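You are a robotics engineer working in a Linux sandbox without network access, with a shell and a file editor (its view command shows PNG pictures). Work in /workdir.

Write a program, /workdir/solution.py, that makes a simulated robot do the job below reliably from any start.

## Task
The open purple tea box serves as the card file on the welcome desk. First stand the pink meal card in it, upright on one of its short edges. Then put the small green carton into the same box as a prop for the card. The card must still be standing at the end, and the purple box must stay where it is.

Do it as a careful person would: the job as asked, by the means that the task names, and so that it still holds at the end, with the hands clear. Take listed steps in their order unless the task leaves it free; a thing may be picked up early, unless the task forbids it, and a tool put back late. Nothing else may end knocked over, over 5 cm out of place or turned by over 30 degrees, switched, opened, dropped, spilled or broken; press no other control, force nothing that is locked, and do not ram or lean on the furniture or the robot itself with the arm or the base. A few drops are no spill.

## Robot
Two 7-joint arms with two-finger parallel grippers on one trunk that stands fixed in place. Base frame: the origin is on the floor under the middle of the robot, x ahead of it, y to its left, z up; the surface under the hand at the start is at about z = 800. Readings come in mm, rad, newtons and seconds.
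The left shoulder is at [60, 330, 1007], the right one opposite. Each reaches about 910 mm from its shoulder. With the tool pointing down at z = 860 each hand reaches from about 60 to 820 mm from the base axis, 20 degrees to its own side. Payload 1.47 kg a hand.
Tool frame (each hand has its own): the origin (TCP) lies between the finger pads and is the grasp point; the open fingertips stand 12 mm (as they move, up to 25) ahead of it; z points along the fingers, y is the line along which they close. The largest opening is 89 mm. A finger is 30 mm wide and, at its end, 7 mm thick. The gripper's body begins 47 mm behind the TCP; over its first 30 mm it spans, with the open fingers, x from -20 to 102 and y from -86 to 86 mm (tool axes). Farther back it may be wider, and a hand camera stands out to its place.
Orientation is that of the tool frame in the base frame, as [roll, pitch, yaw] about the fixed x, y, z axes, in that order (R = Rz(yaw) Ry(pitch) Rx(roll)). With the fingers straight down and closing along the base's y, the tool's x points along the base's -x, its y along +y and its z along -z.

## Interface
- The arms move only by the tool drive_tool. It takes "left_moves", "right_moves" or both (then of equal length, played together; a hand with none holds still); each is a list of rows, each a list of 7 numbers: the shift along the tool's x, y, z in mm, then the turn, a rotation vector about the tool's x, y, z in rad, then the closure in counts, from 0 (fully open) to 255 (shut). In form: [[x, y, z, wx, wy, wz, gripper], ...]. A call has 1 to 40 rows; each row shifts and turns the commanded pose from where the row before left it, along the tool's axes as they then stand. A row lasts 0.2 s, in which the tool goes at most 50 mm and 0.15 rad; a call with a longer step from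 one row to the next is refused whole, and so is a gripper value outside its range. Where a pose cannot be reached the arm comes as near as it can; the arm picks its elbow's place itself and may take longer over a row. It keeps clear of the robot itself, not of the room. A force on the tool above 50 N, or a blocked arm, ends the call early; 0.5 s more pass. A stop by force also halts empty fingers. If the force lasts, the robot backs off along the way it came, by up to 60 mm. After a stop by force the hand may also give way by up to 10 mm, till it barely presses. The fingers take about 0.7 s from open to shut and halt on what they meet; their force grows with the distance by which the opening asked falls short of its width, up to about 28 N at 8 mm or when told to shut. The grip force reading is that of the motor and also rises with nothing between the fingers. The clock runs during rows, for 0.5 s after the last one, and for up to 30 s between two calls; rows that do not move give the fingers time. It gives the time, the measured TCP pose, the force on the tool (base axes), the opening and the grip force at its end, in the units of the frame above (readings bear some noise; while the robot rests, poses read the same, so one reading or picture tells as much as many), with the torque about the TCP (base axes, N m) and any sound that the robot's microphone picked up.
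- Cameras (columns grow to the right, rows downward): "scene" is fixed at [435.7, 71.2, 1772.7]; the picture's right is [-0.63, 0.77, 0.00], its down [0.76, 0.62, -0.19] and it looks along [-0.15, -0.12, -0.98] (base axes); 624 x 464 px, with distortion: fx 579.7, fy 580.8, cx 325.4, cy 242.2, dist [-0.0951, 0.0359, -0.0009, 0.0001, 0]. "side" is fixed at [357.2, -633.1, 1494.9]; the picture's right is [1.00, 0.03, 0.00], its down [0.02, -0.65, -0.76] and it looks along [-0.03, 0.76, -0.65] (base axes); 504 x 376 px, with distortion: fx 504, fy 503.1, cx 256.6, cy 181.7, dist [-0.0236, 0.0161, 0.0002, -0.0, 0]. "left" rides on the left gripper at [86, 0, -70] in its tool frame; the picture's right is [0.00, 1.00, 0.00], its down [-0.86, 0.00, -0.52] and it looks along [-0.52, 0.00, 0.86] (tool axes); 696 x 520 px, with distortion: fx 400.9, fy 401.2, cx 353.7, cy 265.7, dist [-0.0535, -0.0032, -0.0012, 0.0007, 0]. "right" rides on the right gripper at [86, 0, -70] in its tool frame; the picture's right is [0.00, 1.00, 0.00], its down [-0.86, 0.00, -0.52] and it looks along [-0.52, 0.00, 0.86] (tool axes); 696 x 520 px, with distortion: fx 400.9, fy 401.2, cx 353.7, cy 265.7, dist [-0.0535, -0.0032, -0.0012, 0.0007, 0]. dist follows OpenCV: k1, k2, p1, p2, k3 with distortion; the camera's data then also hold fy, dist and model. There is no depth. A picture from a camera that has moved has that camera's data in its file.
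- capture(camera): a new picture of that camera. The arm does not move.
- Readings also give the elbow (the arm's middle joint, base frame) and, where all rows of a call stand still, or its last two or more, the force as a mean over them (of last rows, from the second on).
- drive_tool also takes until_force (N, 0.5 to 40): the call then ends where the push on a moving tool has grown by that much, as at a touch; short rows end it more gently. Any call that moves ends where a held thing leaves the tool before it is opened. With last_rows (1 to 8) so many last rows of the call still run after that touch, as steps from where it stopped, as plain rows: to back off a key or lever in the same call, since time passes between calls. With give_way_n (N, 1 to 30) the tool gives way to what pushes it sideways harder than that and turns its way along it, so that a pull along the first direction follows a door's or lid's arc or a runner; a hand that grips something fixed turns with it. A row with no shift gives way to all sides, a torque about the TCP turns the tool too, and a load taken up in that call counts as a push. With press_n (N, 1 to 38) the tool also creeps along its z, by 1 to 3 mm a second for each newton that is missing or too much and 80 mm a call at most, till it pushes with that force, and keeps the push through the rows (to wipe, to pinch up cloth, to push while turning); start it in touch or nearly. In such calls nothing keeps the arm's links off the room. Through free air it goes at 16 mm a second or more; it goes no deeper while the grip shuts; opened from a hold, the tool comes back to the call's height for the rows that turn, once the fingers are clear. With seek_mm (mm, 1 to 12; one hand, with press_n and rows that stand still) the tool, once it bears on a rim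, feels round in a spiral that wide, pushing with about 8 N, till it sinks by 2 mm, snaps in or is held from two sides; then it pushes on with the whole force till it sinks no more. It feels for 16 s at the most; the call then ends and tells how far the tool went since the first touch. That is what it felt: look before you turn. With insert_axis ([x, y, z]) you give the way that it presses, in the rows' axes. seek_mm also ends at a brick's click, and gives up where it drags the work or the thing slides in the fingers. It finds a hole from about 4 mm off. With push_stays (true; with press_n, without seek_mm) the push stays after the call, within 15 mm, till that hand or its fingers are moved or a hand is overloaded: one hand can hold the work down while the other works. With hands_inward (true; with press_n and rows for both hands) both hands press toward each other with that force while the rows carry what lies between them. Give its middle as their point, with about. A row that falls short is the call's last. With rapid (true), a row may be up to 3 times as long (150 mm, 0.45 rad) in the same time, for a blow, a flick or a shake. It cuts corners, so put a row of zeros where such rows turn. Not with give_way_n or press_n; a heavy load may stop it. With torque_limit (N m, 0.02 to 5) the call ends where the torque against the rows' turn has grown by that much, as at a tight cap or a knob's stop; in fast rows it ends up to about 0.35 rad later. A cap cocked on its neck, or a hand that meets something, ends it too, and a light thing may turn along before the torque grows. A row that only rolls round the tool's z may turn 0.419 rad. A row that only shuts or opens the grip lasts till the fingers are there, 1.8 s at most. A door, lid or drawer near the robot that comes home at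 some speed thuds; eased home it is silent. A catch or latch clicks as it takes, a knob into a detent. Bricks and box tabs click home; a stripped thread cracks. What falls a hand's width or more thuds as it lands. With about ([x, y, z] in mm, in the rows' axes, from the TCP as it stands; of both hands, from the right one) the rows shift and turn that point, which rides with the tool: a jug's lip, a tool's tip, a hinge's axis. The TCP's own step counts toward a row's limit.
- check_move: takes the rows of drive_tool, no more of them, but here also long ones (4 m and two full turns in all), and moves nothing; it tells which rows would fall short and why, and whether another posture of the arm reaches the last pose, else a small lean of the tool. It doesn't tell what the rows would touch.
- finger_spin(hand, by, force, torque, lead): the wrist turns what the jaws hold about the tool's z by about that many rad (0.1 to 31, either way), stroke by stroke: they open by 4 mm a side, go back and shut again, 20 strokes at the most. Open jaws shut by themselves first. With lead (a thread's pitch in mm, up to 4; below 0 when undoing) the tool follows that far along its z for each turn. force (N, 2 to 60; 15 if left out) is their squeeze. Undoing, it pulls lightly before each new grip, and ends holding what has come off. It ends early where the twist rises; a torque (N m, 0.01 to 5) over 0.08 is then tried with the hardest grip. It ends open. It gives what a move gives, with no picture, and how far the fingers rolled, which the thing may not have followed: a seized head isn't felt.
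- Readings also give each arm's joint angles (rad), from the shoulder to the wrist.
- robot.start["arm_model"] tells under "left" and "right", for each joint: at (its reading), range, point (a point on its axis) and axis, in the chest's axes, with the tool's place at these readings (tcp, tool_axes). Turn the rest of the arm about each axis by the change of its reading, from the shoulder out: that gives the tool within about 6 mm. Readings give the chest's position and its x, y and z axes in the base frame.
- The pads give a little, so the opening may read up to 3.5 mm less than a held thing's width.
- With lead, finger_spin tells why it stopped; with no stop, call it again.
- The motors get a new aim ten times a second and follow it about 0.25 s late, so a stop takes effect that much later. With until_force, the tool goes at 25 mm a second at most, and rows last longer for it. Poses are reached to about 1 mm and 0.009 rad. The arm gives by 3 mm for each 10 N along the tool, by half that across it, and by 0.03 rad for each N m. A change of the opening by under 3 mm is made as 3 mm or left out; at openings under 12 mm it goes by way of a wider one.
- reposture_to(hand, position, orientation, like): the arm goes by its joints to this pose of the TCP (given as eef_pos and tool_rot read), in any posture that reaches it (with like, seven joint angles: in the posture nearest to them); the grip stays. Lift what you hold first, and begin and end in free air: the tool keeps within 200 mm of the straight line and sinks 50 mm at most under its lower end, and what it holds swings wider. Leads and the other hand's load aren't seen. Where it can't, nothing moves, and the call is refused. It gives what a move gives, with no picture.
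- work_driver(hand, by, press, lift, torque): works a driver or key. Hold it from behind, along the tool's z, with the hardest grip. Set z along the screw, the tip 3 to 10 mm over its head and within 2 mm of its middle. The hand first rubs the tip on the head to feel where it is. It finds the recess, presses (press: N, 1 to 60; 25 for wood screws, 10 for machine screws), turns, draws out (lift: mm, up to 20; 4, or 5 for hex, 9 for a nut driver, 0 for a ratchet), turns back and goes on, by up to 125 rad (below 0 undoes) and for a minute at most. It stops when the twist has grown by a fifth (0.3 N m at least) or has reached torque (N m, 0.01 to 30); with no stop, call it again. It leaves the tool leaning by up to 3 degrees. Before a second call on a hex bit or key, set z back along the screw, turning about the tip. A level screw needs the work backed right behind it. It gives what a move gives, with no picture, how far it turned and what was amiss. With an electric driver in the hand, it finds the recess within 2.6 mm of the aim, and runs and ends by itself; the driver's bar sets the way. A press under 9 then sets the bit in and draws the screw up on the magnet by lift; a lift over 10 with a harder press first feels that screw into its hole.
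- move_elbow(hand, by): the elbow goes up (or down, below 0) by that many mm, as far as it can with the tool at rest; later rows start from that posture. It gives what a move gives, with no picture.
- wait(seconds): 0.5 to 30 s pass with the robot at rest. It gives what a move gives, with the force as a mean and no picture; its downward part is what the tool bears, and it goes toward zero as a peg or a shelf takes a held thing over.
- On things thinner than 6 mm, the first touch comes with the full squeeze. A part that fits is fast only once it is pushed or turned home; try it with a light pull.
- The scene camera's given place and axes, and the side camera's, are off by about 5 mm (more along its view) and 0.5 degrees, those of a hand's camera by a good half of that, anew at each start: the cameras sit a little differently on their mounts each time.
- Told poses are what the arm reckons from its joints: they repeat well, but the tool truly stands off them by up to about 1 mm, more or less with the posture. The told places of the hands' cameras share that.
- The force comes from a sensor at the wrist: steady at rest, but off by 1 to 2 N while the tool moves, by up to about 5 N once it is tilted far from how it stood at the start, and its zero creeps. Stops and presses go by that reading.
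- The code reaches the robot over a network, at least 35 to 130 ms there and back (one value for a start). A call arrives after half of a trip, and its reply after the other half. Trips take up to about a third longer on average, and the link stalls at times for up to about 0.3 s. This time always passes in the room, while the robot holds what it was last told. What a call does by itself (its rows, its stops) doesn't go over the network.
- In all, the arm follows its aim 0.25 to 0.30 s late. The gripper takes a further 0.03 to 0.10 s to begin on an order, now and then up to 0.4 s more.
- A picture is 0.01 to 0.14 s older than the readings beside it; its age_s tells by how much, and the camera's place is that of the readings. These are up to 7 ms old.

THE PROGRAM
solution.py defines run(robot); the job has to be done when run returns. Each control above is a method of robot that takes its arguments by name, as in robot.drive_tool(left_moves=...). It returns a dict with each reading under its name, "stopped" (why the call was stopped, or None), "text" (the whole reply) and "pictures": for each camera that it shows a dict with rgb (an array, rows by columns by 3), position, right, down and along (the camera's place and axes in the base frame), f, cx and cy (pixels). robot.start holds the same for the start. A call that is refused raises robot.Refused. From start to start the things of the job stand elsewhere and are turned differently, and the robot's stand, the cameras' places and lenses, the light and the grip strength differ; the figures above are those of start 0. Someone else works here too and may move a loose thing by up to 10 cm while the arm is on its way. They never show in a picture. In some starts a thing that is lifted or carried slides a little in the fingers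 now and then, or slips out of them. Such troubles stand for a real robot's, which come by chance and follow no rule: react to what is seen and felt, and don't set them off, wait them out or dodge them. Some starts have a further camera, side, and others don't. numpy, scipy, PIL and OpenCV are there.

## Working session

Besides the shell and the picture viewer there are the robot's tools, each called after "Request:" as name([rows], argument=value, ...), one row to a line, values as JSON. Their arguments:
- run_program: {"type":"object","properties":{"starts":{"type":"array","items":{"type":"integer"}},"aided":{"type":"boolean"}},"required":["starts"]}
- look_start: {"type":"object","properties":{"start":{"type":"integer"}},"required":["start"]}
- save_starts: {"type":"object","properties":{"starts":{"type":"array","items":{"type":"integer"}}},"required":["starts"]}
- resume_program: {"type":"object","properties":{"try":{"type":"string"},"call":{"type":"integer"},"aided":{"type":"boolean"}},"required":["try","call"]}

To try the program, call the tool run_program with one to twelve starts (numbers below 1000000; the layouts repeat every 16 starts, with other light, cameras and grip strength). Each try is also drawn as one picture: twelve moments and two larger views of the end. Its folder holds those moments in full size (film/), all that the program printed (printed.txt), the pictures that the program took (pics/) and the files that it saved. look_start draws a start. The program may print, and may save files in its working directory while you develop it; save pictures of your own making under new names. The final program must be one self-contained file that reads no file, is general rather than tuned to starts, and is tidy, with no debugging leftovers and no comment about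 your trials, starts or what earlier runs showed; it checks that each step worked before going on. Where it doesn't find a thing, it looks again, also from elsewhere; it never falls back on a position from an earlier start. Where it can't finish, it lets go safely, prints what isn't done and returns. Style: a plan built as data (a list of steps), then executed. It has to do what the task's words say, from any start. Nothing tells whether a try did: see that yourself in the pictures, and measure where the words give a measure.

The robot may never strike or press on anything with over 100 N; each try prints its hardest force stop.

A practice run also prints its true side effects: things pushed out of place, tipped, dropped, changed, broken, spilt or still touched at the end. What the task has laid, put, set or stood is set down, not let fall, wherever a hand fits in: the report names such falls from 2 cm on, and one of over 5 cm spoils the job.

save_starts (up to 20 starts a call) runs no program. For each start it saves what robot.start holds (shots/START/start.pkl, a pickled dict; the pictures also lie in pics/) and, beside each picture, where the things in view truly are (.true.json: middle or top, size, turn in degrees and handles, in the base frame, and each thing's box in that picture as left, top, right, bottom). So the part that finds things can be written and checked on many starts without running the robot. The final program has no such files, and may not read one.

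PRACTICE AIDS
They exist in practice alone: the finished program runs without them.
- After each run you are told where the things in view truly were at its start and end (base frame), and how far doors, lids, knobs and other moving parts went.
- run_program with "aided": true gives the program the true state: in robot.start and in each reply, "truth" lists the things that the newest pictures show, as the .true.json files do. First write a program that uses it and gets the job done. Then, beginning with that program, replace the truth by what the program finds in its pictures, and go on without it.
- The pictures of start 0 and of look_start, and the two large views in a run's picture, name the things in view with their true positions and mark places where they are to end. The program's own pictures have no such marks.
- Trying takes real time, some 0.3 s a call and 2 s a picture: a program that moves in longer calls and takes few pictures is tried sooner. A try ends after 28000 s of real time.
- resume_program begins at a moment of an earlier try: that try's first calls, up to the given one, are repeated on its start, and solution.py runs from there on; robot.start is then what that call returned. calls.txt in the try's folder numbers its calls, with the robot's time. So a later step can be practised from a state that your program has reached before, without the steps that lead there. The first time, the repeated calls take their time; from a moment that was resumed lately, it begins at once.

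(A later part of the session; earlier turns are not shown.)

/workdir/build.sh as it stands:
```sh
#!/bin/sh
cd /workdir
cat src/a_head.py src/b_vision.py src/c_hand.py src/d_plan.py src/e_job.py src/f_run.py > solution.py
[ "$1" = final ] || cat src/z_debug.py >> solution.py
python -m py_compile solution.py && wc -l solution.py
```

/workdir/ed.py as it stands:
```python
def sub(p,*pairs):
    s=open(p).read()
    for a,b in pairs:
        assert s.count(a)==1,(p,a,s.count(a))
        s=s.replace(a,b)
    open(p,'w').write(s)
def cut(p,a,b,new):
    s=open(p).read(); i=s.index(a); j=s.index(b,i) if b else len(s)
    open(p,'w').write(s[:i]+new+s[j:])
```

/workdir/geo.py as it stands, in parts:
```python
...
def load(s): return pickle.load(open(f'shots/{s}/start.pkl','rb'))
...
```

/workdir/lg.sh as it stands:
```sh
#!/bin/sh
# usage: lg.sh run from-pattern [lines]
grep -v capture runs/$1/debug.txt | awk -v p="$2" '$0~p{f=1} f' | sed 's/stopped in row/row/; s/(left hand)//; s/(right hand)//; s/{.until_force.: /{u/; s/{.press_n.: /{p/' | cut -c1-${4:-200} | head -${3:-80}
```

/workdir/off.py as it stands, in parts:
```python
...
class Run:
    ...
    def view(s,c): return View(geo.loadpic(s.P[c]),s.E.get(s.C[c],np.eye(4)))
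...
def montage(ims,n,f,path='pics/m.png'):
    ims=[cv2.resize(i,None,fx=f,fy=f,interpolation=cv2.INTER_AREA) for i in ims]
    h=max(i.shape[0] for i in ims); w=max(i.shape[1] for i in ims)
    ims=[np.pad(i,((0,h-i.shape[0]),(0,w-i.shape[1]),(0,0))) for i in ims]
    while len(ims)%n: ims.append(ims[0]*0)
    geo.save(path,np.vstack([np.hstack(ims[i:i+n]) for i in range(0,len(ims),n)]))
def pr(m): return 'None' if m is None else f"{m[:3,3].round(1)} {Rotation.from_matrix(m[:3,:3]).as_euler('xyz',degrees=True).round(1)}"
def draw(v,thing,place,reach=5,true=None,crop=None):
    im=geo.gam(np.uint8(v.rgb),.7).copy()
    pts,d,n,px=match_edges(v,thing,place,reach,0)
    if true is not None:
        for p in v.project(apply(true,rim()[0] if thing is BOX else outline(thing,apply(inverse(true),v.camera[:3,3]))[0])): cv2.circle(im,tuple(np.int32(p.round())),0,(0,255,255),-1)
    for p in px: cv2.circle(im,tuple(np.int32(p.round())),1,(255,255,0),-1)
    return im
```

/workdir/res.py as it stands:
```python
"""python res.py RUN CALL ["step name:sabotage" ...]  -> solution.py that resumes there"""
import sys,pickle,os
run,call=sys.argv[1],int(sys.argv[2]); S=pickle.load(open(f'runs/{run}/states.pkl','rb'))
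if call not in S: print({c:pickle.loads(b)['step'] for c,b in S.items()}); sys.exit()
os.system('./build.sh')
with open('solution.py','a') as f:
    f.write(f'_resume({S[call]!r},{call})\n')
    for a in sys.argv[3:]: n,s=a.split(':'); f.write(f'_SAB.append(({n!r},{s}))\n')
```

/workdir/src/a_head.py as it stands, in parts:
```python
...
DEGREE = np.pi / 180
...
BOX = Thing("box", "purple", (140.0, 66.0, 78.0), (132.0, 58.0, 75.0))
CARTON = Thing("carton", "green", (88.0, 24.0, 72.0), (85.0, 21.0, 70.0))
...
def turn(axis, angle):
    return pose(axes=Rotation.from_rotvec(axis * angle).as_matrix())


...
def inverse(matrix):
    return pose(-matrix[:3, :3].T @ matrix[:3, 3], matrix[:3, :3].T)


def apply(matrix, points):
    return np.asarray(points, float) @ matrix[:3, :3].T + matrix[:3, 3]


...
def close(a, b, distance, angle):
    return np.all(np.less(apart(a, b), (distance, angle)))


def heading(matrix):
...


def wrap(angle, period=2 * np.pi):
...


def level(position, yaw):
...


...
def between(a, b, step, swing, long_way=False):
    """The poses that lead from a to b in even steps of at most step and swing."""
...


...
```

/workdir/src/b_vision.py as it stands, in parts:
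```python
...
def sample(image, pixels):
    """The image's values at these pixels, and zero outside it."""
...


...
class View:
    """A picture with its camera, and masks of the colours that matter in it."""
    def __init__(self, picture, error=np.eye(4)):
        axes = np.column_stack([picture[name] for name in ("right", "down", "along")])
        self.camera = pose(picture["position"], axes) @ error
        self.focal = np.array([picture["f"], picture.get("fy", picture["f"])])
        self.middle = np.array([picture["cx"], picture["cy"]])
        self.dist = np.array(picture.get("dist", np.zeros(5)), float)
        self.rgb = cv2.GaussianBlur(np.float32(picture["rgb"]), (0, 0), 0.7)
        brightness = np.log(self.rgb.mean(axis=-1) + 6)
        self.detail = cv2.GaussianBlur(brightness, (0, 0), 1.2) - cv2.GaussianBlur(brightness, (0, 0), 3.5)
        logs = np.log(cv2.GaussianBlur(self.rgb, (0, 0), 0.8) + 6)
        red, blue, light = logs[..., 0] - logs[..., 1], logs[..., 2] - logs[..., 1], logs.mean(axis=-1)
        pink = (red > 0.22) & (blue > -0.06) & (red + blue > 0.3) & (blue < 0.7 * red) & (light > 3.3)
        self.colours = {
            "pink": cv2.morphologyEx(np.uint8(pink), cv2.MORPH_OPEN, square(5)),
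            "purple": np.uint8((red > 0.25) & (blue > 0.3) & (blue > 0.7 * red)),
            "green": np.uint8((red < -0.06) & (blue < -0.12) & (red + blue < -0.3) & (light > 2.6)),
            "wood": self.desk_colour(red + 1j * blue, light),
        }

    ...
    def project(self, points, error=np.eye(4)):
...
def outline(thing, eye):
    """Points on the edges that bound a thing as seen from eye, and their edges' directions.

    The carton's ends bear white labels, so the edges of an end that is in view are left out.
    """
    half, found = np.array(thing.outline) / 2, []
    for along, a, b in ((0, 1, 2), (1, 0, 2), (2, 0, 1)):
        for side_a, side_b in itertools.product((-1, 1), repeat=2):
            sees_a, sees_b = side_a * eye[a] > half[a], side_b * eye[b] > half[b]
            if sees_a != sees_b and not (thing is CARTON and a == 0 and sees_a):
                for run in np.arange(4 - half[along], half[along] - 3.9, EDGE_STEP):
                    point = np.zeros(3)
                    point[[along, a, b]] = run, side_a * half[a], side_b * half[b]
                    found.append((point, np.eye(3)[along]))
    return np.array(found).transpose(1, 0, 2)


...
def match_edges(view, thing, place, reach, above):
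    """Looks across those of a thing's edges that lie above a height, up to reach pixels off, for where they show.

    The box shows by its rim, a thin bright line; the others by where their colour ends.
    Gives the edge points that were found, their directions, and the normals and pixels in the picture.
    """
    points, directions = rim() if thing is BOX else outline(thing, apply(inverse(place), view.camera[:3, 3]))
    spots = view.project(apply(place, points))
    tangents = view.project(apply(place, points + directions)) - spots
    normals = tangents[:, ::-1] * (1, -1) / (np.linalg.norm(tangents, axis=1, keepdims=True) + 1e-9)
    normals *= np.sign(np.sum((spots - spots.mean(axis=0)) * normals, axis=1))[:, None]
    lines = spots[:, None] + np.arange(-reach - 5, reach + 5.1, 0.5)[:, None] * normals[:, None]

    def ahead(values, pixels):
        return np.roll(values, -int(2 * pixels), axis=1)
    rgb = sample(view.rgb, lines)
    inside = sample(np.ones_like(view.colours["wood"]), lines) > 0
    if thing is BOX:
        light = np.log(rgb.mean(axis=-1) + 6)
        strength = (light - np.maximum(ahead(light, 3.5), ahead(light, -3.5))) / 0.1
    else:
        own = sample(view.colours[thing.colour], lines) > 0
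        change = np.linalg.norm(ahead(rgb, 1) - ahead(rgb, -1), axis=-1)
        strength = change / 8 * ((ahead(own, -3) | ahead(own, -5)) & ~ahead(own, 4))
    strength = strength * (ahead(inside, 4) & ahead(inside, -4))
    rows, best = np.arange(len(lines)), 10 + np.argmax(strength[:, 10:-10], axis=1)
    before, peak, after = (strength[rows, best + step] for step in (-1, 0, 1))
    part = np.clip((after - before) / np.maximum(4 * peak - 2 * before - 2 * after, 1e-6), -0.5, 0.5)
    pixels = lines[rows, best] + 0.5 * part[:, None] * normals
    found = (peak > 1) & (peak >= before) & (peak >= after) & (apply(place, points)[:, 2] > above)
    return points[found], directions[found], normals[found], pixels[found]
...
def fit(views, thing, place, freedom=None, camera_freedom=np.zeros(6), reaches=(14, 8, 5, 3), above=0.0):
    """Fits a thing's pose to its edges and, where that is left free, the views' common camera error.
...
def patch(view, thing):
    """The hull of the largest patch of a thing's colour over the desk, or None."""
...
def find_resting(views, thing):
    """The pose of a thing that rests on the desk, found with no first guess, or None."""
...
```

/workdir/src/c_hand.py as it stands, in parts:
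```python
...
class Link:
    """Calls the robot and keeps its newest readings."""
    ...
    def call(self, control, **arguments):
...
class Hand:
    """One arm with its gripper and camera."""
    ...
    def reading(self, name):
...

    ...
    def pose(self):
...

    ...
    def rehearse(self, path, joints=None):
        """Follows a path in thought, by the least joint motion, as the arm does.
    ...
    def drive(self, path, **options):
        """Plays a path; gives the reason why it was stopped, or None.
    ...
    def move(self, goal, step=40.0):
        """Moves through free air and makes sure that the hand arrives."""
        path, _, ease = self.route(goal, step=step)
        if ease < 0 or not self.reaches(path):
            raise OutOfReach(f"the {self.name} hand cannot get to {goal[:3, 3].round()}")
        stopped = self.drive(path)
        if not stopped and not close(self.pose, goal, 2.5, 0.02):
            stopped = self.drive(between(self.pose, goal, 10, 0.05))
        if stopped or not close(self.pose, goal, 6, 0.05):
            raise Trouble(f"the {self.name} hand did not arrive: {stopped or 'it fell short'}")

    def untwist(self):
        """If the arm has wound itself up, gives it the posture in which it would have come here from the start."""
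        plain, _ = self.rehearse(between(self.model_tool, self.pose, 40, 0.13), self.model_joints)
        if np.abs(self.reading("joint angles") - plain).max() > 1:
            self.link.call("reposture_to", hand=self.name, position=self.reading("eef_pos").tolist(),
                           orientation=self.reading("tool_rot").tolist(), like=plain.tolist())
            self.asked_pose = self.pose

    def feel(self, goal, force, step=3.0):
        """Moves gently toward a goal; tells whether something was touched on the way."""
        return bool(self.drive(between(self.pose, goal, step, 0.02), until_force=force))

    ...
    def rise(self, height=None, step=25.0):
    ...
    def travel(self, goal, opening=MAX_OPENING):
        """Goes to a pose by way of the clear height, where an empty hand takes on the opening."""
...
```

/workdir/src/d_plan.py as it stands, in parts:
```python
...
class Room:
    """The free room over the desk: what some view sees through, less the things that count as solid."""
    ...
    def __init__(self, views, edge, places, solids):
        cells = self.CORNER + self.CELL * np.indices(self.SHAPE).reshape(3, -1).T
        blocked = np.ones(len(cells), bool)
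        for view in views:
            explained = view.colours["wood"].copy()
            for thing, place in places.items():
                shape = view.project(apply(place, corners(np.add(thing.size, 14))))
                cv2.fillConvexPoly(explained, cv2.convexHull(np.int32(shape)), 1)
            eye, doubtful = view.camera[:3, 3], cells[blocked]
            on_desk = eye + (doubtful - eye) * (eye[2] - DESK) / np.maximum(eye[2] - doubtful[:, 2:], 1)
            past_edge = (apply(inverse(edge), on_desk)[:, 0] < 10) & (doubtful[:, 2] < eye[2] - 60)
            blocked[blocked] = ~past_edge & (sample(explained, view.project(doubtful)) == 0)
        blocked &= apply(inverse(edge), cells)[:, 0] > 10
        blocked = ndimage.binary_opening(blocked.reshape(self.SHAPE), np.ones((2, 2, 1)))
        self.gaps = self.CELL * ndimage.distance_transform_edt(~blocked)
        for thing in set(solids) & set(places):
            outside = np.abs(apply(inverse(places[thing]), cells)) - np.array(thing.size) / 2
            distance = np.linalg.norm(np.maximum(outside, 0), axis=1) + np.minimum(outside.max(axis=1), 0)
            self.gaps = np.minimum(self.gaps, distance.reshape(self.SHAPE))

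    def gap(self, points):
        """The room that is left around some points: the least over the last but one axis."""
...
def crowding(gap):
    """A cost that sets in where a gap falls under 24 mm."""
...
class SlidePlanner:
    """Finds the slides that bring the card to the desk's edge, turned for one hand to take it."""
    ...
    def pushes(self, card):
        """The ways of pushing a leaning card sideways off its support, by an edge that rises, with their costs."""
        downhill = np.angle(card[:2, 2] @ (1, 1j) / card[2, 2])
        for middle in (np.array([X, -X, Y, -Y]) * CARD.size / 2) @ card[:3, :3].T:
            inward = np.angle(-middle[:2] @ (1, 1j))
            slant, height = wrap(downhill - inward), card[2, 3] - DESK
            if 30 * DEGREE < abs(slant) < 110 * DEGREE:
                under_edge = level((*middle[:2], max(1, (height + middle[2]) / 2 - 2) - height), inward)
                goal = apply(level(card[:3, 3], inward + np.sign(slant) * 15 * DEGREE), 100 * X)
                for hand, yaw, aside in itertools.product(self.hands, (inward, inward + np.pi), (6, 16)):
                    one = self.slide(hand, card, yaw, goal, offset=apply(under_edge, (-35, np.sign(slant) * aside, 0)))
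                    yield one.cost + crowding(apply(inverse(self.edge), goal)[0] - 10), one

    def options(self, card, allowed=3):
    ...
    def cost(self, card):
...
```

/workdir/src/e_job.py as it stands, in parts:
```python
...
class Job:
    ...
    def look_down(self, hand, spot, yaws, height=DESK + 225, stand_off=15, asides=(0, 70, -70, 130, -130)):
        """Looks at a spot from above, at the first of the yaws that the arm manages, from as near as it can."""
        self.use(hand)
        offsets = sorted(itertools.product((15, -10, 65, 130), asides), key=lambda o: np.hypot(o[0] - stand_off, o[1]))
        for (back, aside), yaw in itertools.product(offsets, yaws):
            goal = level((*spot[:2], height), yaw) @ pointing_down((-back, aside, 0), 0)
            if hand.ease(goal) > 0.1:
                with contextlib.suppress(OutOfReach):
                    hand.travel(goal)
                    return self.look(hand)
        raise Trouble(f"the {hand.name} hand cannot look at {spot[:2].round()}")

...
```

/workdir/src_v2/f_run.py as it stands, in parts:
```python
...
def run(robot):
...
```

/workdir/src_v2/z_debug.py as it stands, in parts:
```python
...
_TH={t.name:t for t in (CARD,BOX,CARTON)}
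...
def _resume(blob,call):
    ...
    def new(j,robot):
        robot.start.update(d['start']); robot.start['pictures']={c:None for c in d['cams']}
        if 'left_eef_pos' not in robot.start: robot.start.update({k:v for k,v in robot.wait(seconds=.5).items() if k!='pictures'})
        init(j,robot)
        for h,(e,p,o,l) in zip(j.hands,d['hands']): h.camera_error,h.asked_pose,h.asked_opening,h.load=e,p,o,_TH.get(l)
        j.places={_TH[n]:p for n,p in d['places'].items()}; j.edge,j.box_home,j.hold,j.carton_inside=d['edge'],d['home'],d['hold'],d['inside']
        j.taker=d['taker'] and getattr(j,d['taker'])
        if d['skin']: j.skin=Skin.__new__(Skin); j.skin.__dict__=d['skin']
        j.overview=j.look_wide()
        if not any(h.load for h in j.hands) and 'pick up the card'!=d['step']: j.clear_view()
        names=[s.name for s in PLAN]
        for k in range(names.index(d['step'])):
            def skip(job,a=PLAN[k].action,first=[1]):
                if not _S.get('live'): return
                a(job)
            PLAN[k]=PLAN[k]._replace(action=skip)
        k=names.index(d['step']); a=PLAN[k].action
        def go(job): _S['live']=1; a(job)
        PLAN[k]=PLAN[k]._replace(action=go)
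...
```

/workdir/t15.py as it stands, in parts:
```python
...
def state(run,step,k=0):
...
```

```bash
cd /workdir && cat > /tmp/e2.py <<'EOF'
from ed import *
sub('src/c_hand.py',('''        """Moves through free air and makes sure that the hand arrives."""''','''        """Moves through free air and makes sure that the hand arrives. Down among the things it goes gently."""'''),
('''        stopped = self.drive(path)
        if not stopped and not close(self.pose, goal, 2.5, 0.02):''','''        sinks = goal[2, 3] < min(self.pose[2, 3], self.clear_height) - 4
        stopped = self.drive(path, until_force=10) if sinks else self.drive(path)
        if not stopped and not close(self.pose, goal, 2.5, 0.02):'''))
sub('src/d_plan.py',('''        self.gaps = self.CELL * ndimage.distance_transform_edt(~blocked)
''','''        depth = np.clip(ndimage.distance_transform_edt(blocked) - 1, 0, 3)
        self.gaps = self.CELL * (ndimage.distance_transform_edt(~blocked) - depth)
'''),
("(-35, np.sign(slant) * aside, 0)","(-25, np.sign(slant) * aside, 0)"),
("15 * DEGREE), 100 * X)","15 * DEGREE), 85 * X)"),
('''                    yield one.cost + crowding(apply(inverse(self.edge), goal)[0] - 10), one
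''','''                    inland = apply(inverse(self.edge), goal)[0]
                    yield one.cost + crowding(inland - 10) + inland / 10, one
'''))
EOF
PYTHONPATH=. python /tmp/e2.py; python t16.py | head -9; cat > t17.py <<'EOF'
from t15 import *
from multiprocessing import Pool
def one(run):
    R=Run(run); c,d=state(run,'bring the card within grasp'); s=int(run.split('start')[1])%16
    hand=[k for k in R.C if k<=c and R.C[k] in('left','right')][-3:]; wide=[k for k in R.C if k<10 and R.C[k] in('scene','side')]
    room=Room([R.view(k) for k in hand+wide],d['edge'],d['places'],(BOX,CARTON))
    class Rb: pass
    rb=Rb(); rb.start=pickle.load(open(f'shots/{s}/start.pkl','rb')); link=Link(rb); hands=[Hand(link,'left'),Hand(link,'right')]
    P=SlidePlanner(room,d['edge'],hands,hands[0],[]); rng=np.random.default_rng(s); out=[]
    box=d['places'][BOX][:3,3]; a=apply(d['edge'],(150,190,0))
    while len(out)<14:
        p=a+(box-a)*rng.uniform(0,1); r=rng.uniform(30,140); t=rng.uniform(0,6.3); p=p+r*np.array([np.cos(t),np.sin(t),0]); p[2]=801
        card=level(p,rng.uniform(0,3.2))
        if room.gap(apply(card,P.FACE))<2 or apply(inverse(d['edge']),p)[0]<10: continue
        t=time.time(); cost=P.cost(card); out.append(f'({p[0]:.0f},{p[1]:.0f}):{cost:.0f}'); T=time.time()-t
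    return f"{run} box {box[:2]} {T:.1f}s "+' '.join(out)
if __name__=='__main__':
    with Pool(4) as p:
        for r in p.imap(one,sys.argv[1:]): print(r)
EOF
nproc; time python t17.py 036_start16 036_start19 036_start31 036_start28
```

```text
35.7 [588.   64.1 842.7] -3 [-83.3 -17.2   0. ] hand gap 12 [np.float64(0.23), np.float64(0.23)]
42.7 [587.5  54.1 842.7] -3 [-83.3 -17.2   0. ] hand gap 6 [np.float64(0.25), np.float64(0.22)]
53.4 [462.3  71.5 842.6] -3 [ 80.7 -26.8   0. ] hand gap 6 [np.float64(0.32), np.float64(0.29)]
69.2 [462.3  71.5 842.6] 177 [ 80.7 -26.8   0. ] hand gap -2 [np.float64(0.91), np.float64(0.82)]
70.6 [461.7  61.5 842.6] -3 [ 80.7 -26.8   0. ] hand gap -3 [np.float64(0.34), np.float64(0.27)]
70.8 [461.7  61.5 842.6] 177 [ 80.7 -26.8   0. ] hand gap -3 [np.float64(0.92), np.float64(0.85)]
110.6 [588.   64.1 842.7] 177 [-83.3 -17.2   0. ] hand gap -13 [np.float64(0.89), np.float64(0.39)]
119.2 [587.5  54.1 842.7] 177 [-83.3 -17.2   0. ] hand gap -12 [np.float64(0.89), np.float64(0.46)]

2
036_start16 box [531.4  -0.2] 1.5s (406,-47):6 (385,146):3 (312,146):3 (422,44):5 (442,56):6 (421,90):3 (324,105):3 (516,121):17 (353,170):3 (325,108):3 (479,105):8 (365,134):4 (580,147):20 (374,122):3
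036_start19 box [562.7  29.3] 1.4s (385,185):1 (451,49):4 (410,321):4 (379,262):3 (472,227):3 (403,173):3 (468,5):5 (478,272):3 (422,142):3 (392,51):3 (442,233):3 (477,111):5 (445,215):2 (436,123):4
036_start31 box [578.6 -70.9] 3.0s (457,108):10 (495,-4):18 (417,76):3 (333,129):3 (462,79):3 (439,243):3 (379,215):2 (476,66):5 (411,14):2 (434,210):2 (387,139):3 (361,118):2 (442,146):3 (449,-79):5
036_start28 box [566.9 -84.9] 3.0s (530,246):2 (466,45):3 (413,189):3 (498,193):2 (381,64):3 (542,285):4 (502,96):8 (560,84):16 (541,35):10 (420,49):3 (531,211):15 (408,28):3 (659,29):99 (436,-24):4
real	0m45.160s
user	1m24.181s
sys	0m0.955s
```

```bash
cd /workdir && python res.py 036_start31 126
```

```text
1651 solution.py
```

Request:
resume_program(try="036_start31", call=126)

```text
start 31: the program crashed; ended at 130 s after 3 calls; force stops 0; side effects: meal card is still touched; picture: runs/039_start31/film.png
truly, at the start (base frame, mm): meal card middle [330.0, -22.0, 801.0], turned 40.0 degrees; stock cube box middle [366.0, -145.0, 836.0], turned 107.0 degrees; tea box middle [578.0, -70.0, 839.0], turned -75.0 degrees; rubber stamp middle [530.0, 134.0, 839.0], turned -90.0 degrees; sanitiser pump middle [714.0, 90.0, 964.0], slid to -0.0 (shut 0.0, open 13.0); meal ticket printer print button middle [628.0, -355.0, 888.0], slid to -0.0 (shut 0.0, open 4.0); ticket tray middle [350.0, -426.0, 810.0], turned -90.0 degrees
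truly, at the end (base frame, mm): meal card middle [580.0, -76.0, 941.0], turned 18.0 degrees; stock cube box middle [366.0, -145.0, 836.0], turned 107.0 degrees; tea box middle [578.0, -70.0, 839.0], turned -75.0 degrees; guest counter reset button middle [690.0, -86.0, 863.0], slid to -0.0 (shut 0.0, open 4.0); guest counter count button middle [690.0, -128.0, 863.0], slid to -0.0 (shut 0.0, open 4.0); sanitiser pump middle [714.0, 90.0, 964.0], slid to -0.0 (shut 0.0, open 13.0); sanitiser bottle middle [730.0, 90.0, 869.0], turned -90.0 degrees; rubber stamp middle [530.0, 134.0, 839.0], turned -90.0 degrees; meal ticket printer print button middle [628.0, -355.0, 888.0], slid to -0.0 (shut 0.0, open 4.0); meal ticket printer lid middle [716.0, -330.0, 892.0], turned to -0.0 degrees (shut 0.0, open 100.0); ticket tray middle [350.0, -426.0, 810.0], turned -90.0 degrees
truly, parts that move: sanitiser pump slides from 0 (shut) to 13 (open) mm: -0 at the start, -0 to -0 on the way, -0 at the end; meal ticket printer print button slides from 0 (shut) to 4 (open) mm: -0 at the start, -0 to -0 on the way, -0 at the end; guest counter reset button slides from 0 (shut) to 4 (open) mm: -0 at the start, -0 to -0 on the way, -0 at the end; guest counter count button slides from 0 (shut) to 4 (open) mm: -0 at the start, -0 to -0 on the way, -0 at the end; meal ticket printer lid turns from 0 (shut) to 100 (open) degrees: -0 at the start, -0 to -0 on the way, -0 at the end
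Traceback (most recent call last):
  File "solution.py", line 1528, in run
    job = Job(robot)
  File "solution.py", line 1622, in new
    if not any(h.load for h in j.hands) and 'pick up the card'!=d['step']: j.clear_view()
                                                                           ~~~~~~~~~~~~^^
  File "solution.py", line 1152, in clear_view
    self.park_hands()
    ~~~~~~~~~~~~~~~^^
  File "solution.py", line 1471, in park_hands
    self.park(hand)
    ~~~~~~~~~^^^^^^
  File "solution.py", line 1067, in park
    hand.travel(goal)
    ~~~~~~~~~~~^^^^^^
  File "solution.py", line 758, in travel
    self.move(goal)
    ~~~~~~~~~^^^^^^
  File "solution.py", line 708, in move
    raise OutOfReach(f"the {self.name} hand cannot get to {goal[:3, 3].round()}")
<run_path>.OutOfReach: the left hand cannot get to [ 300.  470. 1120.]
```

```bash
cd /workdir && cat runs/039_start31/debug.txt | cut -c1-400; tail -5 runs/039_start31/calls.txt | cut -c1-200; ./lg.sh 036_start31 "STEP stand" 12; cat runs/039_start31/pics/*scene.json | head -5; ls runs/039_start31
```

```text
    127 capture {'camera': 'scene'}
    128 capture {'camera': 'side'}
    129 check left hand would fall short: row 1, 2, 3, 4, 5, 6, 28, 29, 30, 31, 32 (row 1: joint 7 at its end (1 is at the shoulder); short by 43.0 mm and 0.698 rad; no clear posture reaches the last pose from here; it does with the tool turned by [-0.279, -0.454, 0.017] rad about the base axes)
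125 121.7 s check_move
126 130.1 s drive_tool
127 130.1 s capture
128 130.2 s capture
129 130.2 s check_move
STEP stand the card in the box call 124 real 336
  best_seat left [-0.8  0.  -1.   0. ] (0.7s)
    126 l 34  t 126.4 [516.3, 24.5, 1033.3] w 0.0 F [0.3, 0.1, -0.4] el 1290 row 21 : the held thing left the tool
TROUBLE the card has slipped out of the left hand
STEP bring the card within grasp call 126 real 355
    128 l 19  t 130.9 [329.5, 359.8, 1119.1] w 88.8 F [0.4, -0.3, -0.4] el 1226 
    130 r 10  t 133.6 [518.1, -49.3, 1041.6] w 88.8 F [0.1, -0.3, 0.0] el 1219 
    133 r 39  t 142.2 [537.6, -121.1, 1042.3] w 88.8 F [-0.2, -0.1, -0.1] el 1286 
      fit box [578.6 -69.2 839. ] [  0.    0.  -74.6] [[213.0, 57.0, 0.0], [183.0, 78.0, 0.0]] True
  confirm box [578.6 -69.2 839. ] [  0.    0.  -74.6]  (0.0s)
      fit card [580.8 -46.8 853.8] [180.  -53.1  15.4] [[0.0, 0.0, 0.0], [0.0, 0.0, 0.0]] False
      fit card [582.4 -46.3 854.8] [180.  -54.6  15.4] [[0.0, 0.0, 0.0], [0.0, 0.0, 0.0]] False
{"position": [9.1, -134.2, 2088.9], "right": [0.2555, -0.9668, 0.0], "down": [-0.9117, -0.241, -0.3327], "along": [0.3216, 0.085, -0.943], "f": 579.7, "cx": 325.4, "cy": 242.2, "fy": 580.8, "dist": [-0.0951, 0.0359, -0.0009, 0.0001, 0], "model": "radial", "age_s": 0.083}calls.txt
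debug.txt
film
film.png
pics
printed.txt
solution.py
```

```bash
cd /workdir && cat > /tmp/e3.py <<'EOF'
from ed import *
cut('src/c_hand.py','    def untwist(self','    def feel(self','''    def settle(self, goal):
        """Takes the posture in which the arm would reach a pose straight from the start, unless it has it already."""
        plain, _ = self.rehearse(between(self.model_tool, goal, 40, 0.13), self.model_joints)
        if np.abs(self.reading("joint angles") - plain).max() > 1 or not close(self.pose, goal, 20, 0.1):
            self.rise(self.clear_height + 50)
            self.link.call("reposture_to", hand=self.name, position=goal[:3, 3].tolist(), like=plain.tolist(),
                           orientation=Rotation.from_matrix(goal[:3, :3]).as_euler("xyz").tolist())
            self.asked_pose = self.pose

''')
sub('src/e_job.py',('''            hand.travel(goal)
            if hand.load is None:
                hand.untwist()
''','''            with contextlib.suppress(OutOfReach):
                hand.travel(goal)
            hand.settle(goal)
'''))
sub('src/z_debug.py',("h.camera_error,h.asked_pose,h.asked_opening,h.load=e,p,o,_TH.get(l)","h.camera_error,h.asked_pose,h.asked_opening,h.load=e,p if close(p,h.pose,4,.03) else h.pose,o,_TH.get(l)"))
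EOF
PYTHONPATH=. python /tmp/e3.py; python res.py 036_start31 126; sed -n 120,140p runs/038_start31/calls.txt
```

```text
1652 solution.py
120 115.0 s drive_tool
121 115.1 s check_move
122 117.2 s drive_tool
123 117.3 s check_move
124 120.9 s drive_tool
125 121.7 s check_move
126 126.4 s drive_tool
127 126.4 s capture
128 126.5 s capture
129 126.6 s check_move
130 131.1 s drive_tool
131 131.2 s check_move
132 132.4 s drive_tool
133 132.4 s capture
134 132.5 s capture
135 132.6 s check_move
136 135.8 s drive_tool
137 135.8 s capture
138 136.0 s check_move
139 144.4 s drive_tool
140 144.4 s capture
```

Request:
resume_program(try="038_start31", call=128)

```text
start 31: the program ran to its end; ended at 260 s after 92 calls; force stops 0; side effects: none; picture: runs/040_start31/film.png
truly, at the start (base frame, mm): meal card middle [330.0, -22.0, 801.0], turned 40.0 degrees; stock cube box middle [366.0, -145.0, 836.0], turned 107.0 degrees; tea box middle [578.0, -70.0, 839.0], turned -75.0 degrees; rubber stamp middle [530.0, 134.0, 839.0], turned -90.0 degrees; sanitiser pump middle [714.0, 90.0, 964.0], slid to -0.0 (shut 0.0, open 13.0); meal ticket printer print button middle [628.0, -355.0, 888.0], slid to -0.0 (shut 0.0, open 4.0); ticket tray middle [350.0, -426.0, 810.0], turned -90.0 degrees
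truly, at the end (base frame, mm): meal card middle [559.0, -93.0, 866.0], turned 15.0 degrees; tea box top [578.0, -70.0, 803.0], turned -75.0 degrees; stock cube box middle [572.0, -53.0, 839.0], turned 105.0 degrees; tea box middle [578.0, -70.0, 839.0], turned -75.0 degrees; coin middle [370.0, 450.0, 805.0], turned 90.0 degrees; ticket tray middle [350.0, -426.0, 810.0], turned -90.0 degrees; coin middle [370.0, 500.0, 805.0], turned 90.0 degrees; coin dish middle [370.0, 450.0, 804.0], turned -90.0 degrees; coin middle [370.0, 400.0, 805.0], turned 90.0 degrees; meal ticket printer print button middle [628.0, -355.0, 888.0], slid to -0.0 (shut 0.0, open 4.0)
truly, parts that move: sanitiser pump slides from 0 (shut) to 13 (open) mm: -0 at the start, -0 to -0 on the way, -0 at the end; meal ticket printer print button slides from 0 (shut) to 4 (open) mm: -0 at the start, -0 to -0 on the way, -0 at the end; guest counter reset button slides from 0 (shut) to 4 (open) mm: -0 at the start, -0 to -0 on the way, -0 at the end; guest counter count button slides from 0 (shut) to 4 (open) mm: -0 at the start, -0 to -0 on the way, -0 at the end; meal ticket printer lid turns from 0 (shut) to 100 (open) degrees: -0 at the start, -0 to -0 on the way, -0 at the end; top welcome desk drawer slides from 0 (shut) to 468 (open) mm: 0 at the start, 0 to 0 on the way, 0 at the end
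The card stands in the box, and the carton props it.
```

```bash
cd /workdir; python sm.py 040; grep -n "reposture\|slide_card\|locate card" runs/040_start31/debug.txt | cut -c1-170; grep -n "def settle" -A8 src/c_hand.py; grep -n "def park" -A8 src/e_job.py | head -12
```

```text
040_start31 
   insp -5,26,-34 cslip 0.8 
   insp 16,-17,-6 take_carton right 0 slip 0.2,-0.2 slip 0.7,-0.3 
   insp 16,-17,-7 in
22:    143 reposture_to {'hand': 'right', 'position': [300.0, -470.0, 1120.0], 'like': [0.7084312906653912, -0.9806258570414036, -0.618962675735075, 2.1244669503181037, -
182:    def settle(self, goal):
183-        """Takes the posture in which the arm would reach a pose straight from the start, unless it has it already."""
184-        plain, _ = self.rehearse(between(self.model_tool, goal, 40, 0.13), self.model_joints)
185-        if np.abs(self.reading("joint angles") - plain).max() > 1 or not close(self.pose, goal, 20, 0.1):
186-            self.rise(self.clear_height + 50)
187-            self.link.call("reposture_to", hand=self.name, position=goal[:3, 3].tolist(), like=plain.tolist(),
188-                           orientation=Rotation.from_matrix(goal[:3, :3]).as_euler("xyz").tolist())
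189-            self.asked_pose = self.pose
190-
33:    def park(self, hand):
34-        goal = pointing_down((300, 470 * hand.side, DESK + 320), 50 * DEGREE * hand.side)
35-        if apart(hand.pose, goal)[0] > 20:
36-            with contextlib.suppress(OutOfReach):
37-                hand.travel(goal)
38-            hand.settle(goal)
39-
40-    def use(self, hand):
41-        """Gives a hand the desk to itself."""
--
438:    def park_hands(self):
439-        for hand in self.hands:
```

```bash
cd /workdir && python res.py 032_start6 145 "stand the card in the box:_lean(98)"
```

```text
1652 solution.py
```

Request:
resume_program(try="032_start6", call=145)

```text
start 6: the program ran to its end; ended at 420 s after 219 calls; force stops 0; side effects: none; picture: runs/041_start6/film.png
truly, at the start (base frame, mm): meal card middle [392.0, 227.0, 801.0], turned 174.0 degrees; tea box top [526.0, 120.0, 803.0], turned -98.0 degrees; stock cube box middle [446.0, -45.0, 836.0], turned -83.0 degrees; tea box middle [526.0, 120.0, 839.0], turned -98.0 degrees; rubber stamp middle [580.0, 241.0, 839.0], turned -90.0 degrees; coin middle [420.0, 450.0, 805.0], turned 90.0 degrees
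truly, at the end (base frame, mm): meal card middle [503.0, 142.0, 866.0], turned -7.0 degrees; tea box top [525.0, 120.0, 803.0], turned -97.0 degrees; stock cube box middle [520.0, 104.0, 839.0], turned 83.0 degrees; tea box middle [525.0, 120.0, 839.0], turned -97.0 degrees; coin middle [420.0, 450.0, 805.0], turned 90.0 degrees; coin middle [420.0, 500.0, 805.0], turned 90.0 degrees; coin dish middle [420.0, 500.0, 804.0], turned -90.0 degrees; coin middle [420.0, 550.0, 805.0], turned 90.0 degrees; ticket tray middle [400.0, -319.0, 810.0], turned -90.0 degrees
truly, parts that move: meal ticket printer print button slides from 0 (shut) to 4 (open) mm: -0 at the start, -0 to -0 on the way, -0 at the end; sanitiser pump slides from 0 (shut) to 13 (open) mm: -0 at the start, -0 to -0 on the way, -0 at the end; top welcome desk drawer slides from 0 (shut) to 468 (open) mm: 0 at the start, 0 to 0 on the way, 0 at the end; guest counter reset button slides from 0 (shut) to 4 (open) mm: -0 at the start, -0 to -0 on the way, -0 at the end; guest counter count button slides from 0 (shut) to 4 (open) mm: -0 at the start, -0 to -0 on the way, -0 at the end; meal ticket printer lid turns from 0 (shut) to 100 (open) degrees: -0 at the start, -0 to -0 on the way, -0 at the end
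stand the card in the box: sabotage
The card stands in the box, and the carton props it.
```

```bash
cd /workdir && python sm.py 041; grep -n "reposture\|slide_card\|locate card" runs/041_start6/debug.txt | cut -c1-170
```

```text
041_start6 
   SABOTAGE 
   insp None (438,132,-8) [l 85mm 0d c13.4] (428,120,-7) [l 52mm 0d c10.7] (378,114,-8) [l 71mm 42d c1.5] (383,168,22) [l 19mm 13d c1.1] (378,153,32) [l 65mm 0d c1.4] (317,148,32) cslip -2.0 
   insp -18,-18,-6 take_carton right 1 slip -0.0,-0.1 slip -0.2,-0.2 
   insp -18,-17,-6 in
33:  locate card [437.8 132.1 825.1] [ -0.5  24.9 172. ]  (15.8s)
45:  slide_card left 25.0 [430.5 196.6 837. ] [180.    0.   82.2] way [-32.9 -78.4   0. ] swing 0 cost 13.4 (37.2s)
53:  locate card [428.3 119.8 801. ] [ 0.   0.  -7.4]  (18.6s)
65:  slide_card left 25.0 [441.3 119.9 827.3] [180.   0. 180.] way [-52.   -4.6   0. ] swing 0 cost 10.7 (36.2s)
71:  locate card [378.2 113.8 801. ] [ 0.   0.  -7.5]  (14.1s)
83:  slide_card left 88.8 [378.2 113.8 814.5] [-180.     0.   -97.5] way [-2.1 71.4  0. ] swing 42 cost 1.5 (38.4s)
89:  locate card [383.  167.5 801. ] [ 0.   0.  21.5]  (11.9s)
101:  slide_card left 88.8 [383.  167.5 814.5] [180.    0.  -68.5] way [ -6.8 -17.3   0. ] swing 13 cost 1.1 (31.4s)
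107:  locate card [378.1 152.8 801. ] [   0.    0. -148.]  (11.3s)
119:  slide_card left 25.0 [391.1 152.8 827.3] [180.   0. 180.] way [-64.9  -2.7   0. ] swing 0 cost 1.4 (28.5s)
125:  locate card [316.7 148.  801. ] [   0.     0.  -147.9]  (14.5s)
```

```bash
cd /workdir && ls -la /tmp/cartons.pkl || python t13.py; cat > t18.py <<'EOF'
from off import *
import pickle
cases=pickle.load(open('/tmp/cartons.pkl','rb'))
ims=[]
for run,cs,vs,loc,tr in cases:
    if loc[2,3]>840 and len(ims)<18:
        print(run,cs,pr(loc),tr)
        for p,e in vs[:3]+[vs[-1]]*(3-len(vs)):
            v=View(p,e); c=np.int32(v.project(loc[:3,3])); im=draw(v,CARTON,loc)
            im=np.pad(im,((150,150),(150,150),(0,0))); c+=150
            ims.append(im[c[1]-105:c[1]+105,c[0]-105:c[0]+105])
montage(ims,6,1)
EOF
python t18.py
```

```text
-rw-r--r-- 1 agent agent 117326218 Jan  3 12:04 /tmp/cartons.pkl
028_start6 [217, 220, 227] [381.4  61.6 844. ] [-44.5  90.    0. ] [382.  60. 844.]
029_start6 [309, 312, 317] [380.4 122.8 844. ] [-90.2  90.    0. ] [381. 122. 844.]
029_start6 [330, 333, 338] [380.6 122.6 844. ] [90. 90.  0.] [381. 122. 844.]
034_start7 [268, 271, 279] [331.9 148.7 844. ] [-44.9  90.    0. ] [333. 149. 844.]
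034_start7 [292, 295, 300] [332.8 148.7 844. ] [-45.8  90.    0. ] [333. 149. 844.]
034_start7 [313, 316, 321] [332.3 148.7 844. ] [-45.9  90.    0. ] [333. 149. 844.]<sys>:0: UserWarning: Gimbal lock detected. Setting third angle to zero since it is not possible to uniquely determine all angles.
```

View /workdir/pics/m.png

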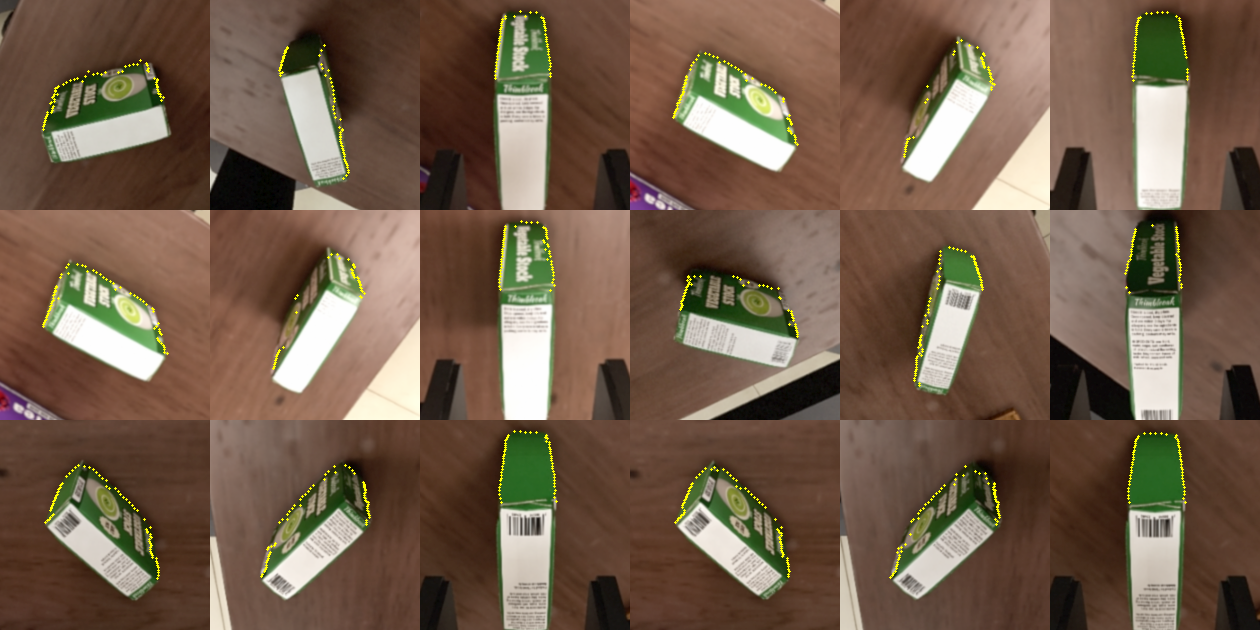

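```bash
cd /workdir && cat > t19.py <<'EOF'
import off,warnings,sys; warnings.simplefilter('ignore')
from off import *
import pickle
cases=pickle.load(open('/tmp/cartons.pkl','rb'))
def yaw(p): return np.degrees(wrap(heading(p@turn(Z,np.pi/2)),np.pi)) if abs(p[2,1])<.5 else np.degrees(wrap(heading(p),np.pi))
out=[]
for run,cs,vs,loc,tr in cases:
    V=[View(p,e) for p,e in vs]
    a=find_resting(V[:2],CARTON)
    b=None if a is None else fit(V,CARTON,a,reaches=(12,7,4))
    out.append((run,cs,a,b and b.place,b and b.support.sum(),tr))
pickle.dump(out,open(sys.argv[1],'wb'))
if len(sys.argv)>2:
  for o,n in zip(pickle.load(open(sys.argv[2],'rb')),out):
    s=f'{o[0]} {o[1][0]} z{n[2][2,3] if n[2] is not None else 0:.0f}'
    for r in (o,n):
        if r[2] is None: s+=' | None'; continue
        ref=r[5] if r[5] is not None else n[3][:3,3]
        s+=f' | {np.linalg.norm((r[2][:3,3]-ref)[:2]):4.1f} {np.linalg.norm((r[3][:3,3]-ref)[:2]):4.1f} {yaw(r[2]):6.1f} {yaw(r[3]):6.1f} {r[4]:4.0f}'
    print(s,'T' if o[5] is not None else '')
EOF
python t19.py /tmp/c_old.pkl; cp src/b_vision.py /tmp/b_old.py; cat > /tmp/e4.py <<'EOF'
from ed import *
sub('src/b_vision.py',('''    """Points on the edges that bound a thing as seen from eye, and their edges' directions.

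    The carton's ends bear white labels, so the edges of an end that is in view are left out.
    """
''','''    """Points on the edges that bound a thing as seen from eye, and their edges' directions."""
'''),
("if sees_a != sees_b and not (thing is CARTON and a == 0 and sees_a):","if sees_a != sees_b:"),
('''            "wood": self''','''            "white": np.uint8((np.abs(red) < 0.13) & (np.abs(blue + 0.05) < 0.17) & (light > 4.5)),
            "wood": self'''),
("        own = sample(view.colours[thing.colour], lines) > 0\n","        own = sample(view.colours[thing.colour] | view.colours[\"white\"] * (thing is CARTON), lines) > 0\n"),
("    The box shows by its rim, a thin bright line; the others by where their colour ends.\n",
 "    The box shows by its rim, a thin bright line; the others by where their colour, or the carton's label, ends.\n"))
EOF
PYTHONPATH=. python /tmp/e4.py; python t19.py /tmp/c_new.pkl /tmp/c_old.pkl
```

```text
021_start1 33 z836 |  0.2  0.3   19.1   18.9  300 |  0.3  0.2   19.0   18.9  306 T
021_start1 163 z836 |  1.3  1.4   18.9   19.4  537 |  1.5  1.4   19.0   19.8  678 T
021_start2 33 z836 |  0.6  0.6  -73.3  -73.2  438 |  0.5  0.5  -73.3  -73.3  441 T
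021_start2 163 z836 |  0.7  0.6  -72.7  -72.8  504 |  0.8  0.5  -72.8  -72.5  741 T
021_start2 205 z836 |  0.6  0.3   89.4   89.4  477 |  0.4  0.4   89.3   89.7  663 T
021_start4 33 z836 |  0.1  0.2   67.3   67.4  273 |  0.5  0.3   67.4   67.6  309 T
021_start4 164 z836 |  0.8  1.1   66.3   66.2  411 |  0.8  0.9   66.5   66.4  612 T
021_start4 199 z836 |  0.7  1.1   63.7   63.8  372 |  0.6  1.0   63.8   64.1  585 T
021_start4 234 z836 |  0.3  0.8   64.9   64.8  387 |  0.5  0.4   64.8   65.2  576 T
021_start5 33 z836 |  0.4  0.4   10.2   10.1  447 |  0.4  0.4   10.3   10.3  474 T
021_start5 201 z836 |  0.5  0.1   11.3   10.4  582 |  0.4  0.2   11.3   10.3  717 T
021_start5 231 z836 |  0.5  0.4    7.6    7.5  615 |  0.5  0.2    7.7    8.0  849 T
027_start6 33 z836 |  0.8  0.8    5.7    5.8  378 |  1.0  1.1    6.0    6.0  396 T
027_start6 162 z836 |  0.8  0.4    7.9    6.8  537 |  0.4  0.2    7.9    6.7  642 T
027_start7 33 z836 |  0.7  0.7   70.7   70.7  348 |  0.8  0.8   69.9   70.1  399 T
027_start7 199 z836 |  0.5  0.5   69.4   69.4  522 |  0.7  0.5   68.5   68.9  729 T
027_start8 33 z836 |  0.5  0.5  -57.1  -57.2  315 |  0.7  0.6  -57.0  -57.1  393 T
027_start8 163 z836 |  0.4  0.8  -57.8  -57.9  618 |  0.2  0.5  -57.5  -57.4  876 T
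027_start9 33 z836 |  0.4  0.4  -83.7  -83.7  426 |  0.3  0.3  -83.8  -83.8  480 T
027_start9 206 z836 |  0.1  0.3  -83.5  -83.4  633 |  0.1  0.3  -83.6  -83.5  780 T
028_start6 168 z836 |  0.8  0.8    7.1    7.1  306 |  0.5  0.6    7.2    7.1  432 T
028_start6 184 z812 |  0.3  0.3  -83.1  -83.2  519 |  0.6  0.2  -83.5  -83.6  723 T
028_start6 217 z844 |  1.7  1.2  -45.5  -43.9  432 |  1.7  0.8  -46.5  -44.9  675 T
029_start6 309 z844 |  1.0  1.1    0.2   -1.2  420 |  0.7  1.0    1.1   -0.1  702 T
029_start6 330 z844 |  0.7  0.5   -0.0    0.3  429 |  0.4  0.5    1.3    0.4  729 T
034_start7 235 z812 |  0.6  1.2  -15.3  -15.4  549 |  0.3  0.6  -16.1  -16.2  726 T
034_start7 268 z844 |  1.1  0.9  -45.1  -45.3  417 |  1.0  0.7  -43.8  -44.3  684 T
034_start7 292 z844 |  0.4  0.5  -44.2  -45.4  495 |  0.4  0.5  -44.4  -44.9  768 T
034_start7 313 z844 |  0.8  0.9  -44.1  -44.7  516 |  0.8  0.8  -44.4  -44.5  771 T
034_start7 334 z844 |  0.5  0.7  -44.0  -45.2  471 |  0.5  0.8  -44.5  -44.8  732 T
034_start7 355 z844 |  0.9  1.0  -43.9  -44.8  513 |  1.0  1.0  -44.2  -44.7  804 T
034_start7 376 z844 |  0.6  0.5  -44.5  -43.9  477 |  0.8  0.7  -44.7  -44.5  762 T
034_start7 397 z844 |  0.4  0.4  -44.4  -43.8  462 |  0.5  0.5  -44.3  -44.3  759 T
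034_start7 419 z844 |  0.7  0.7  -44.3  -43.9  480 |  0.7  0.8  -44.3  -44.3  762 T
035_start7 298 z844 |  1.4  1.4  -45.7  -44.3  480 |  1.3  1.3  -45.2  -45.0  708 TTraceback (most recent call last):
  File "/workdir/t19.py", line 18, in <module>
    ref=r[5] if r[5] is not None else n[3][:3,3]
                                      ~~~~^^^^^^
TypeError: 'NoneType' object is not subscriptable
```

```bash
cd /workdir && cat > t20.py <<'EOF'
import warnings; warnings.simplefilter('ignore')
from off import *
import pickle
cases=pickle.load(open('/tmp/cartons.pkl','rb'))[35:]
O,N=(pickle.load(open(f,'rb'))[35:] for f in ('/tmp/c_old.pkl','/tmp/c_new.pkl'))
ims=[]
for (run,cs,vs,loc,tr),o,n in zip(cases,O,N):
    print(run,cs,'| old',pr(o[2]),pr(o[3]),o[4],'| new',pr(n[2]),pr(n[3]),n[4])
    for p,e in vs[:3]+[vs[-1]]*(3-len(vs)):
        v=View(p,e); c=np.int32(v.project(loc[:3,3])); im=draw(v,CARTON,loc if n[2] is None else n[2])
        cv2.polylines(im,[np.int32(patch(v,CARTON))],True,(255,0,0))
        im=np.pad(im,((150,150),(150,150),(0,0))); c+=150
        ims.append(im[c[1]-105:c[1]+105,c[0]-105:c[0]+105])
montage(ims,6,1)
EOF
python t20.py
```

```text
036_start28 [231, 234, 239] | old [375.9 -96.7 844. ] [-121.4   90.     0. ] [374.2 -96.9 844. ] [-118.4   90.     0. ] 357.0 | new None None None
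036_start28 [259, 262, 267] | old [381.8 -91.  844. ] [-135.4   90.     0. ] [381.9 -90.8 844. ] [-135.   90.    0.] 444.0 | new [382.  -90.8 844. ] [-135.6   90.     0. ] [382.1 -90.6 844. ] [-135.4   90.     0. ] 726.0
036_start28 [293, 296, 301] | old [372.7 -85.4 844. ] [-133.9   90.     0. ] [372.9 -83.7 844. ] [-134.4   90.     0. ] 411.0 | new [372.9 -83.3 844. ] [-133.9   90.     0. ] [372.8 -83.2 844. ] [-134.6   90.     0. ] 615.0
036_start28 [340, 343, 350] | old [381.2 -78.5 844. ] [-91.1  90.    0. ] [381.  -78.7 844. ] [-90.4  90.    0. ] 378.0 | new [381.4 -78.6 844. ] [-90.6  90.    0. ] [381.3 -78.8 844. ] [-89.9  90.    0. ] 660.0
```

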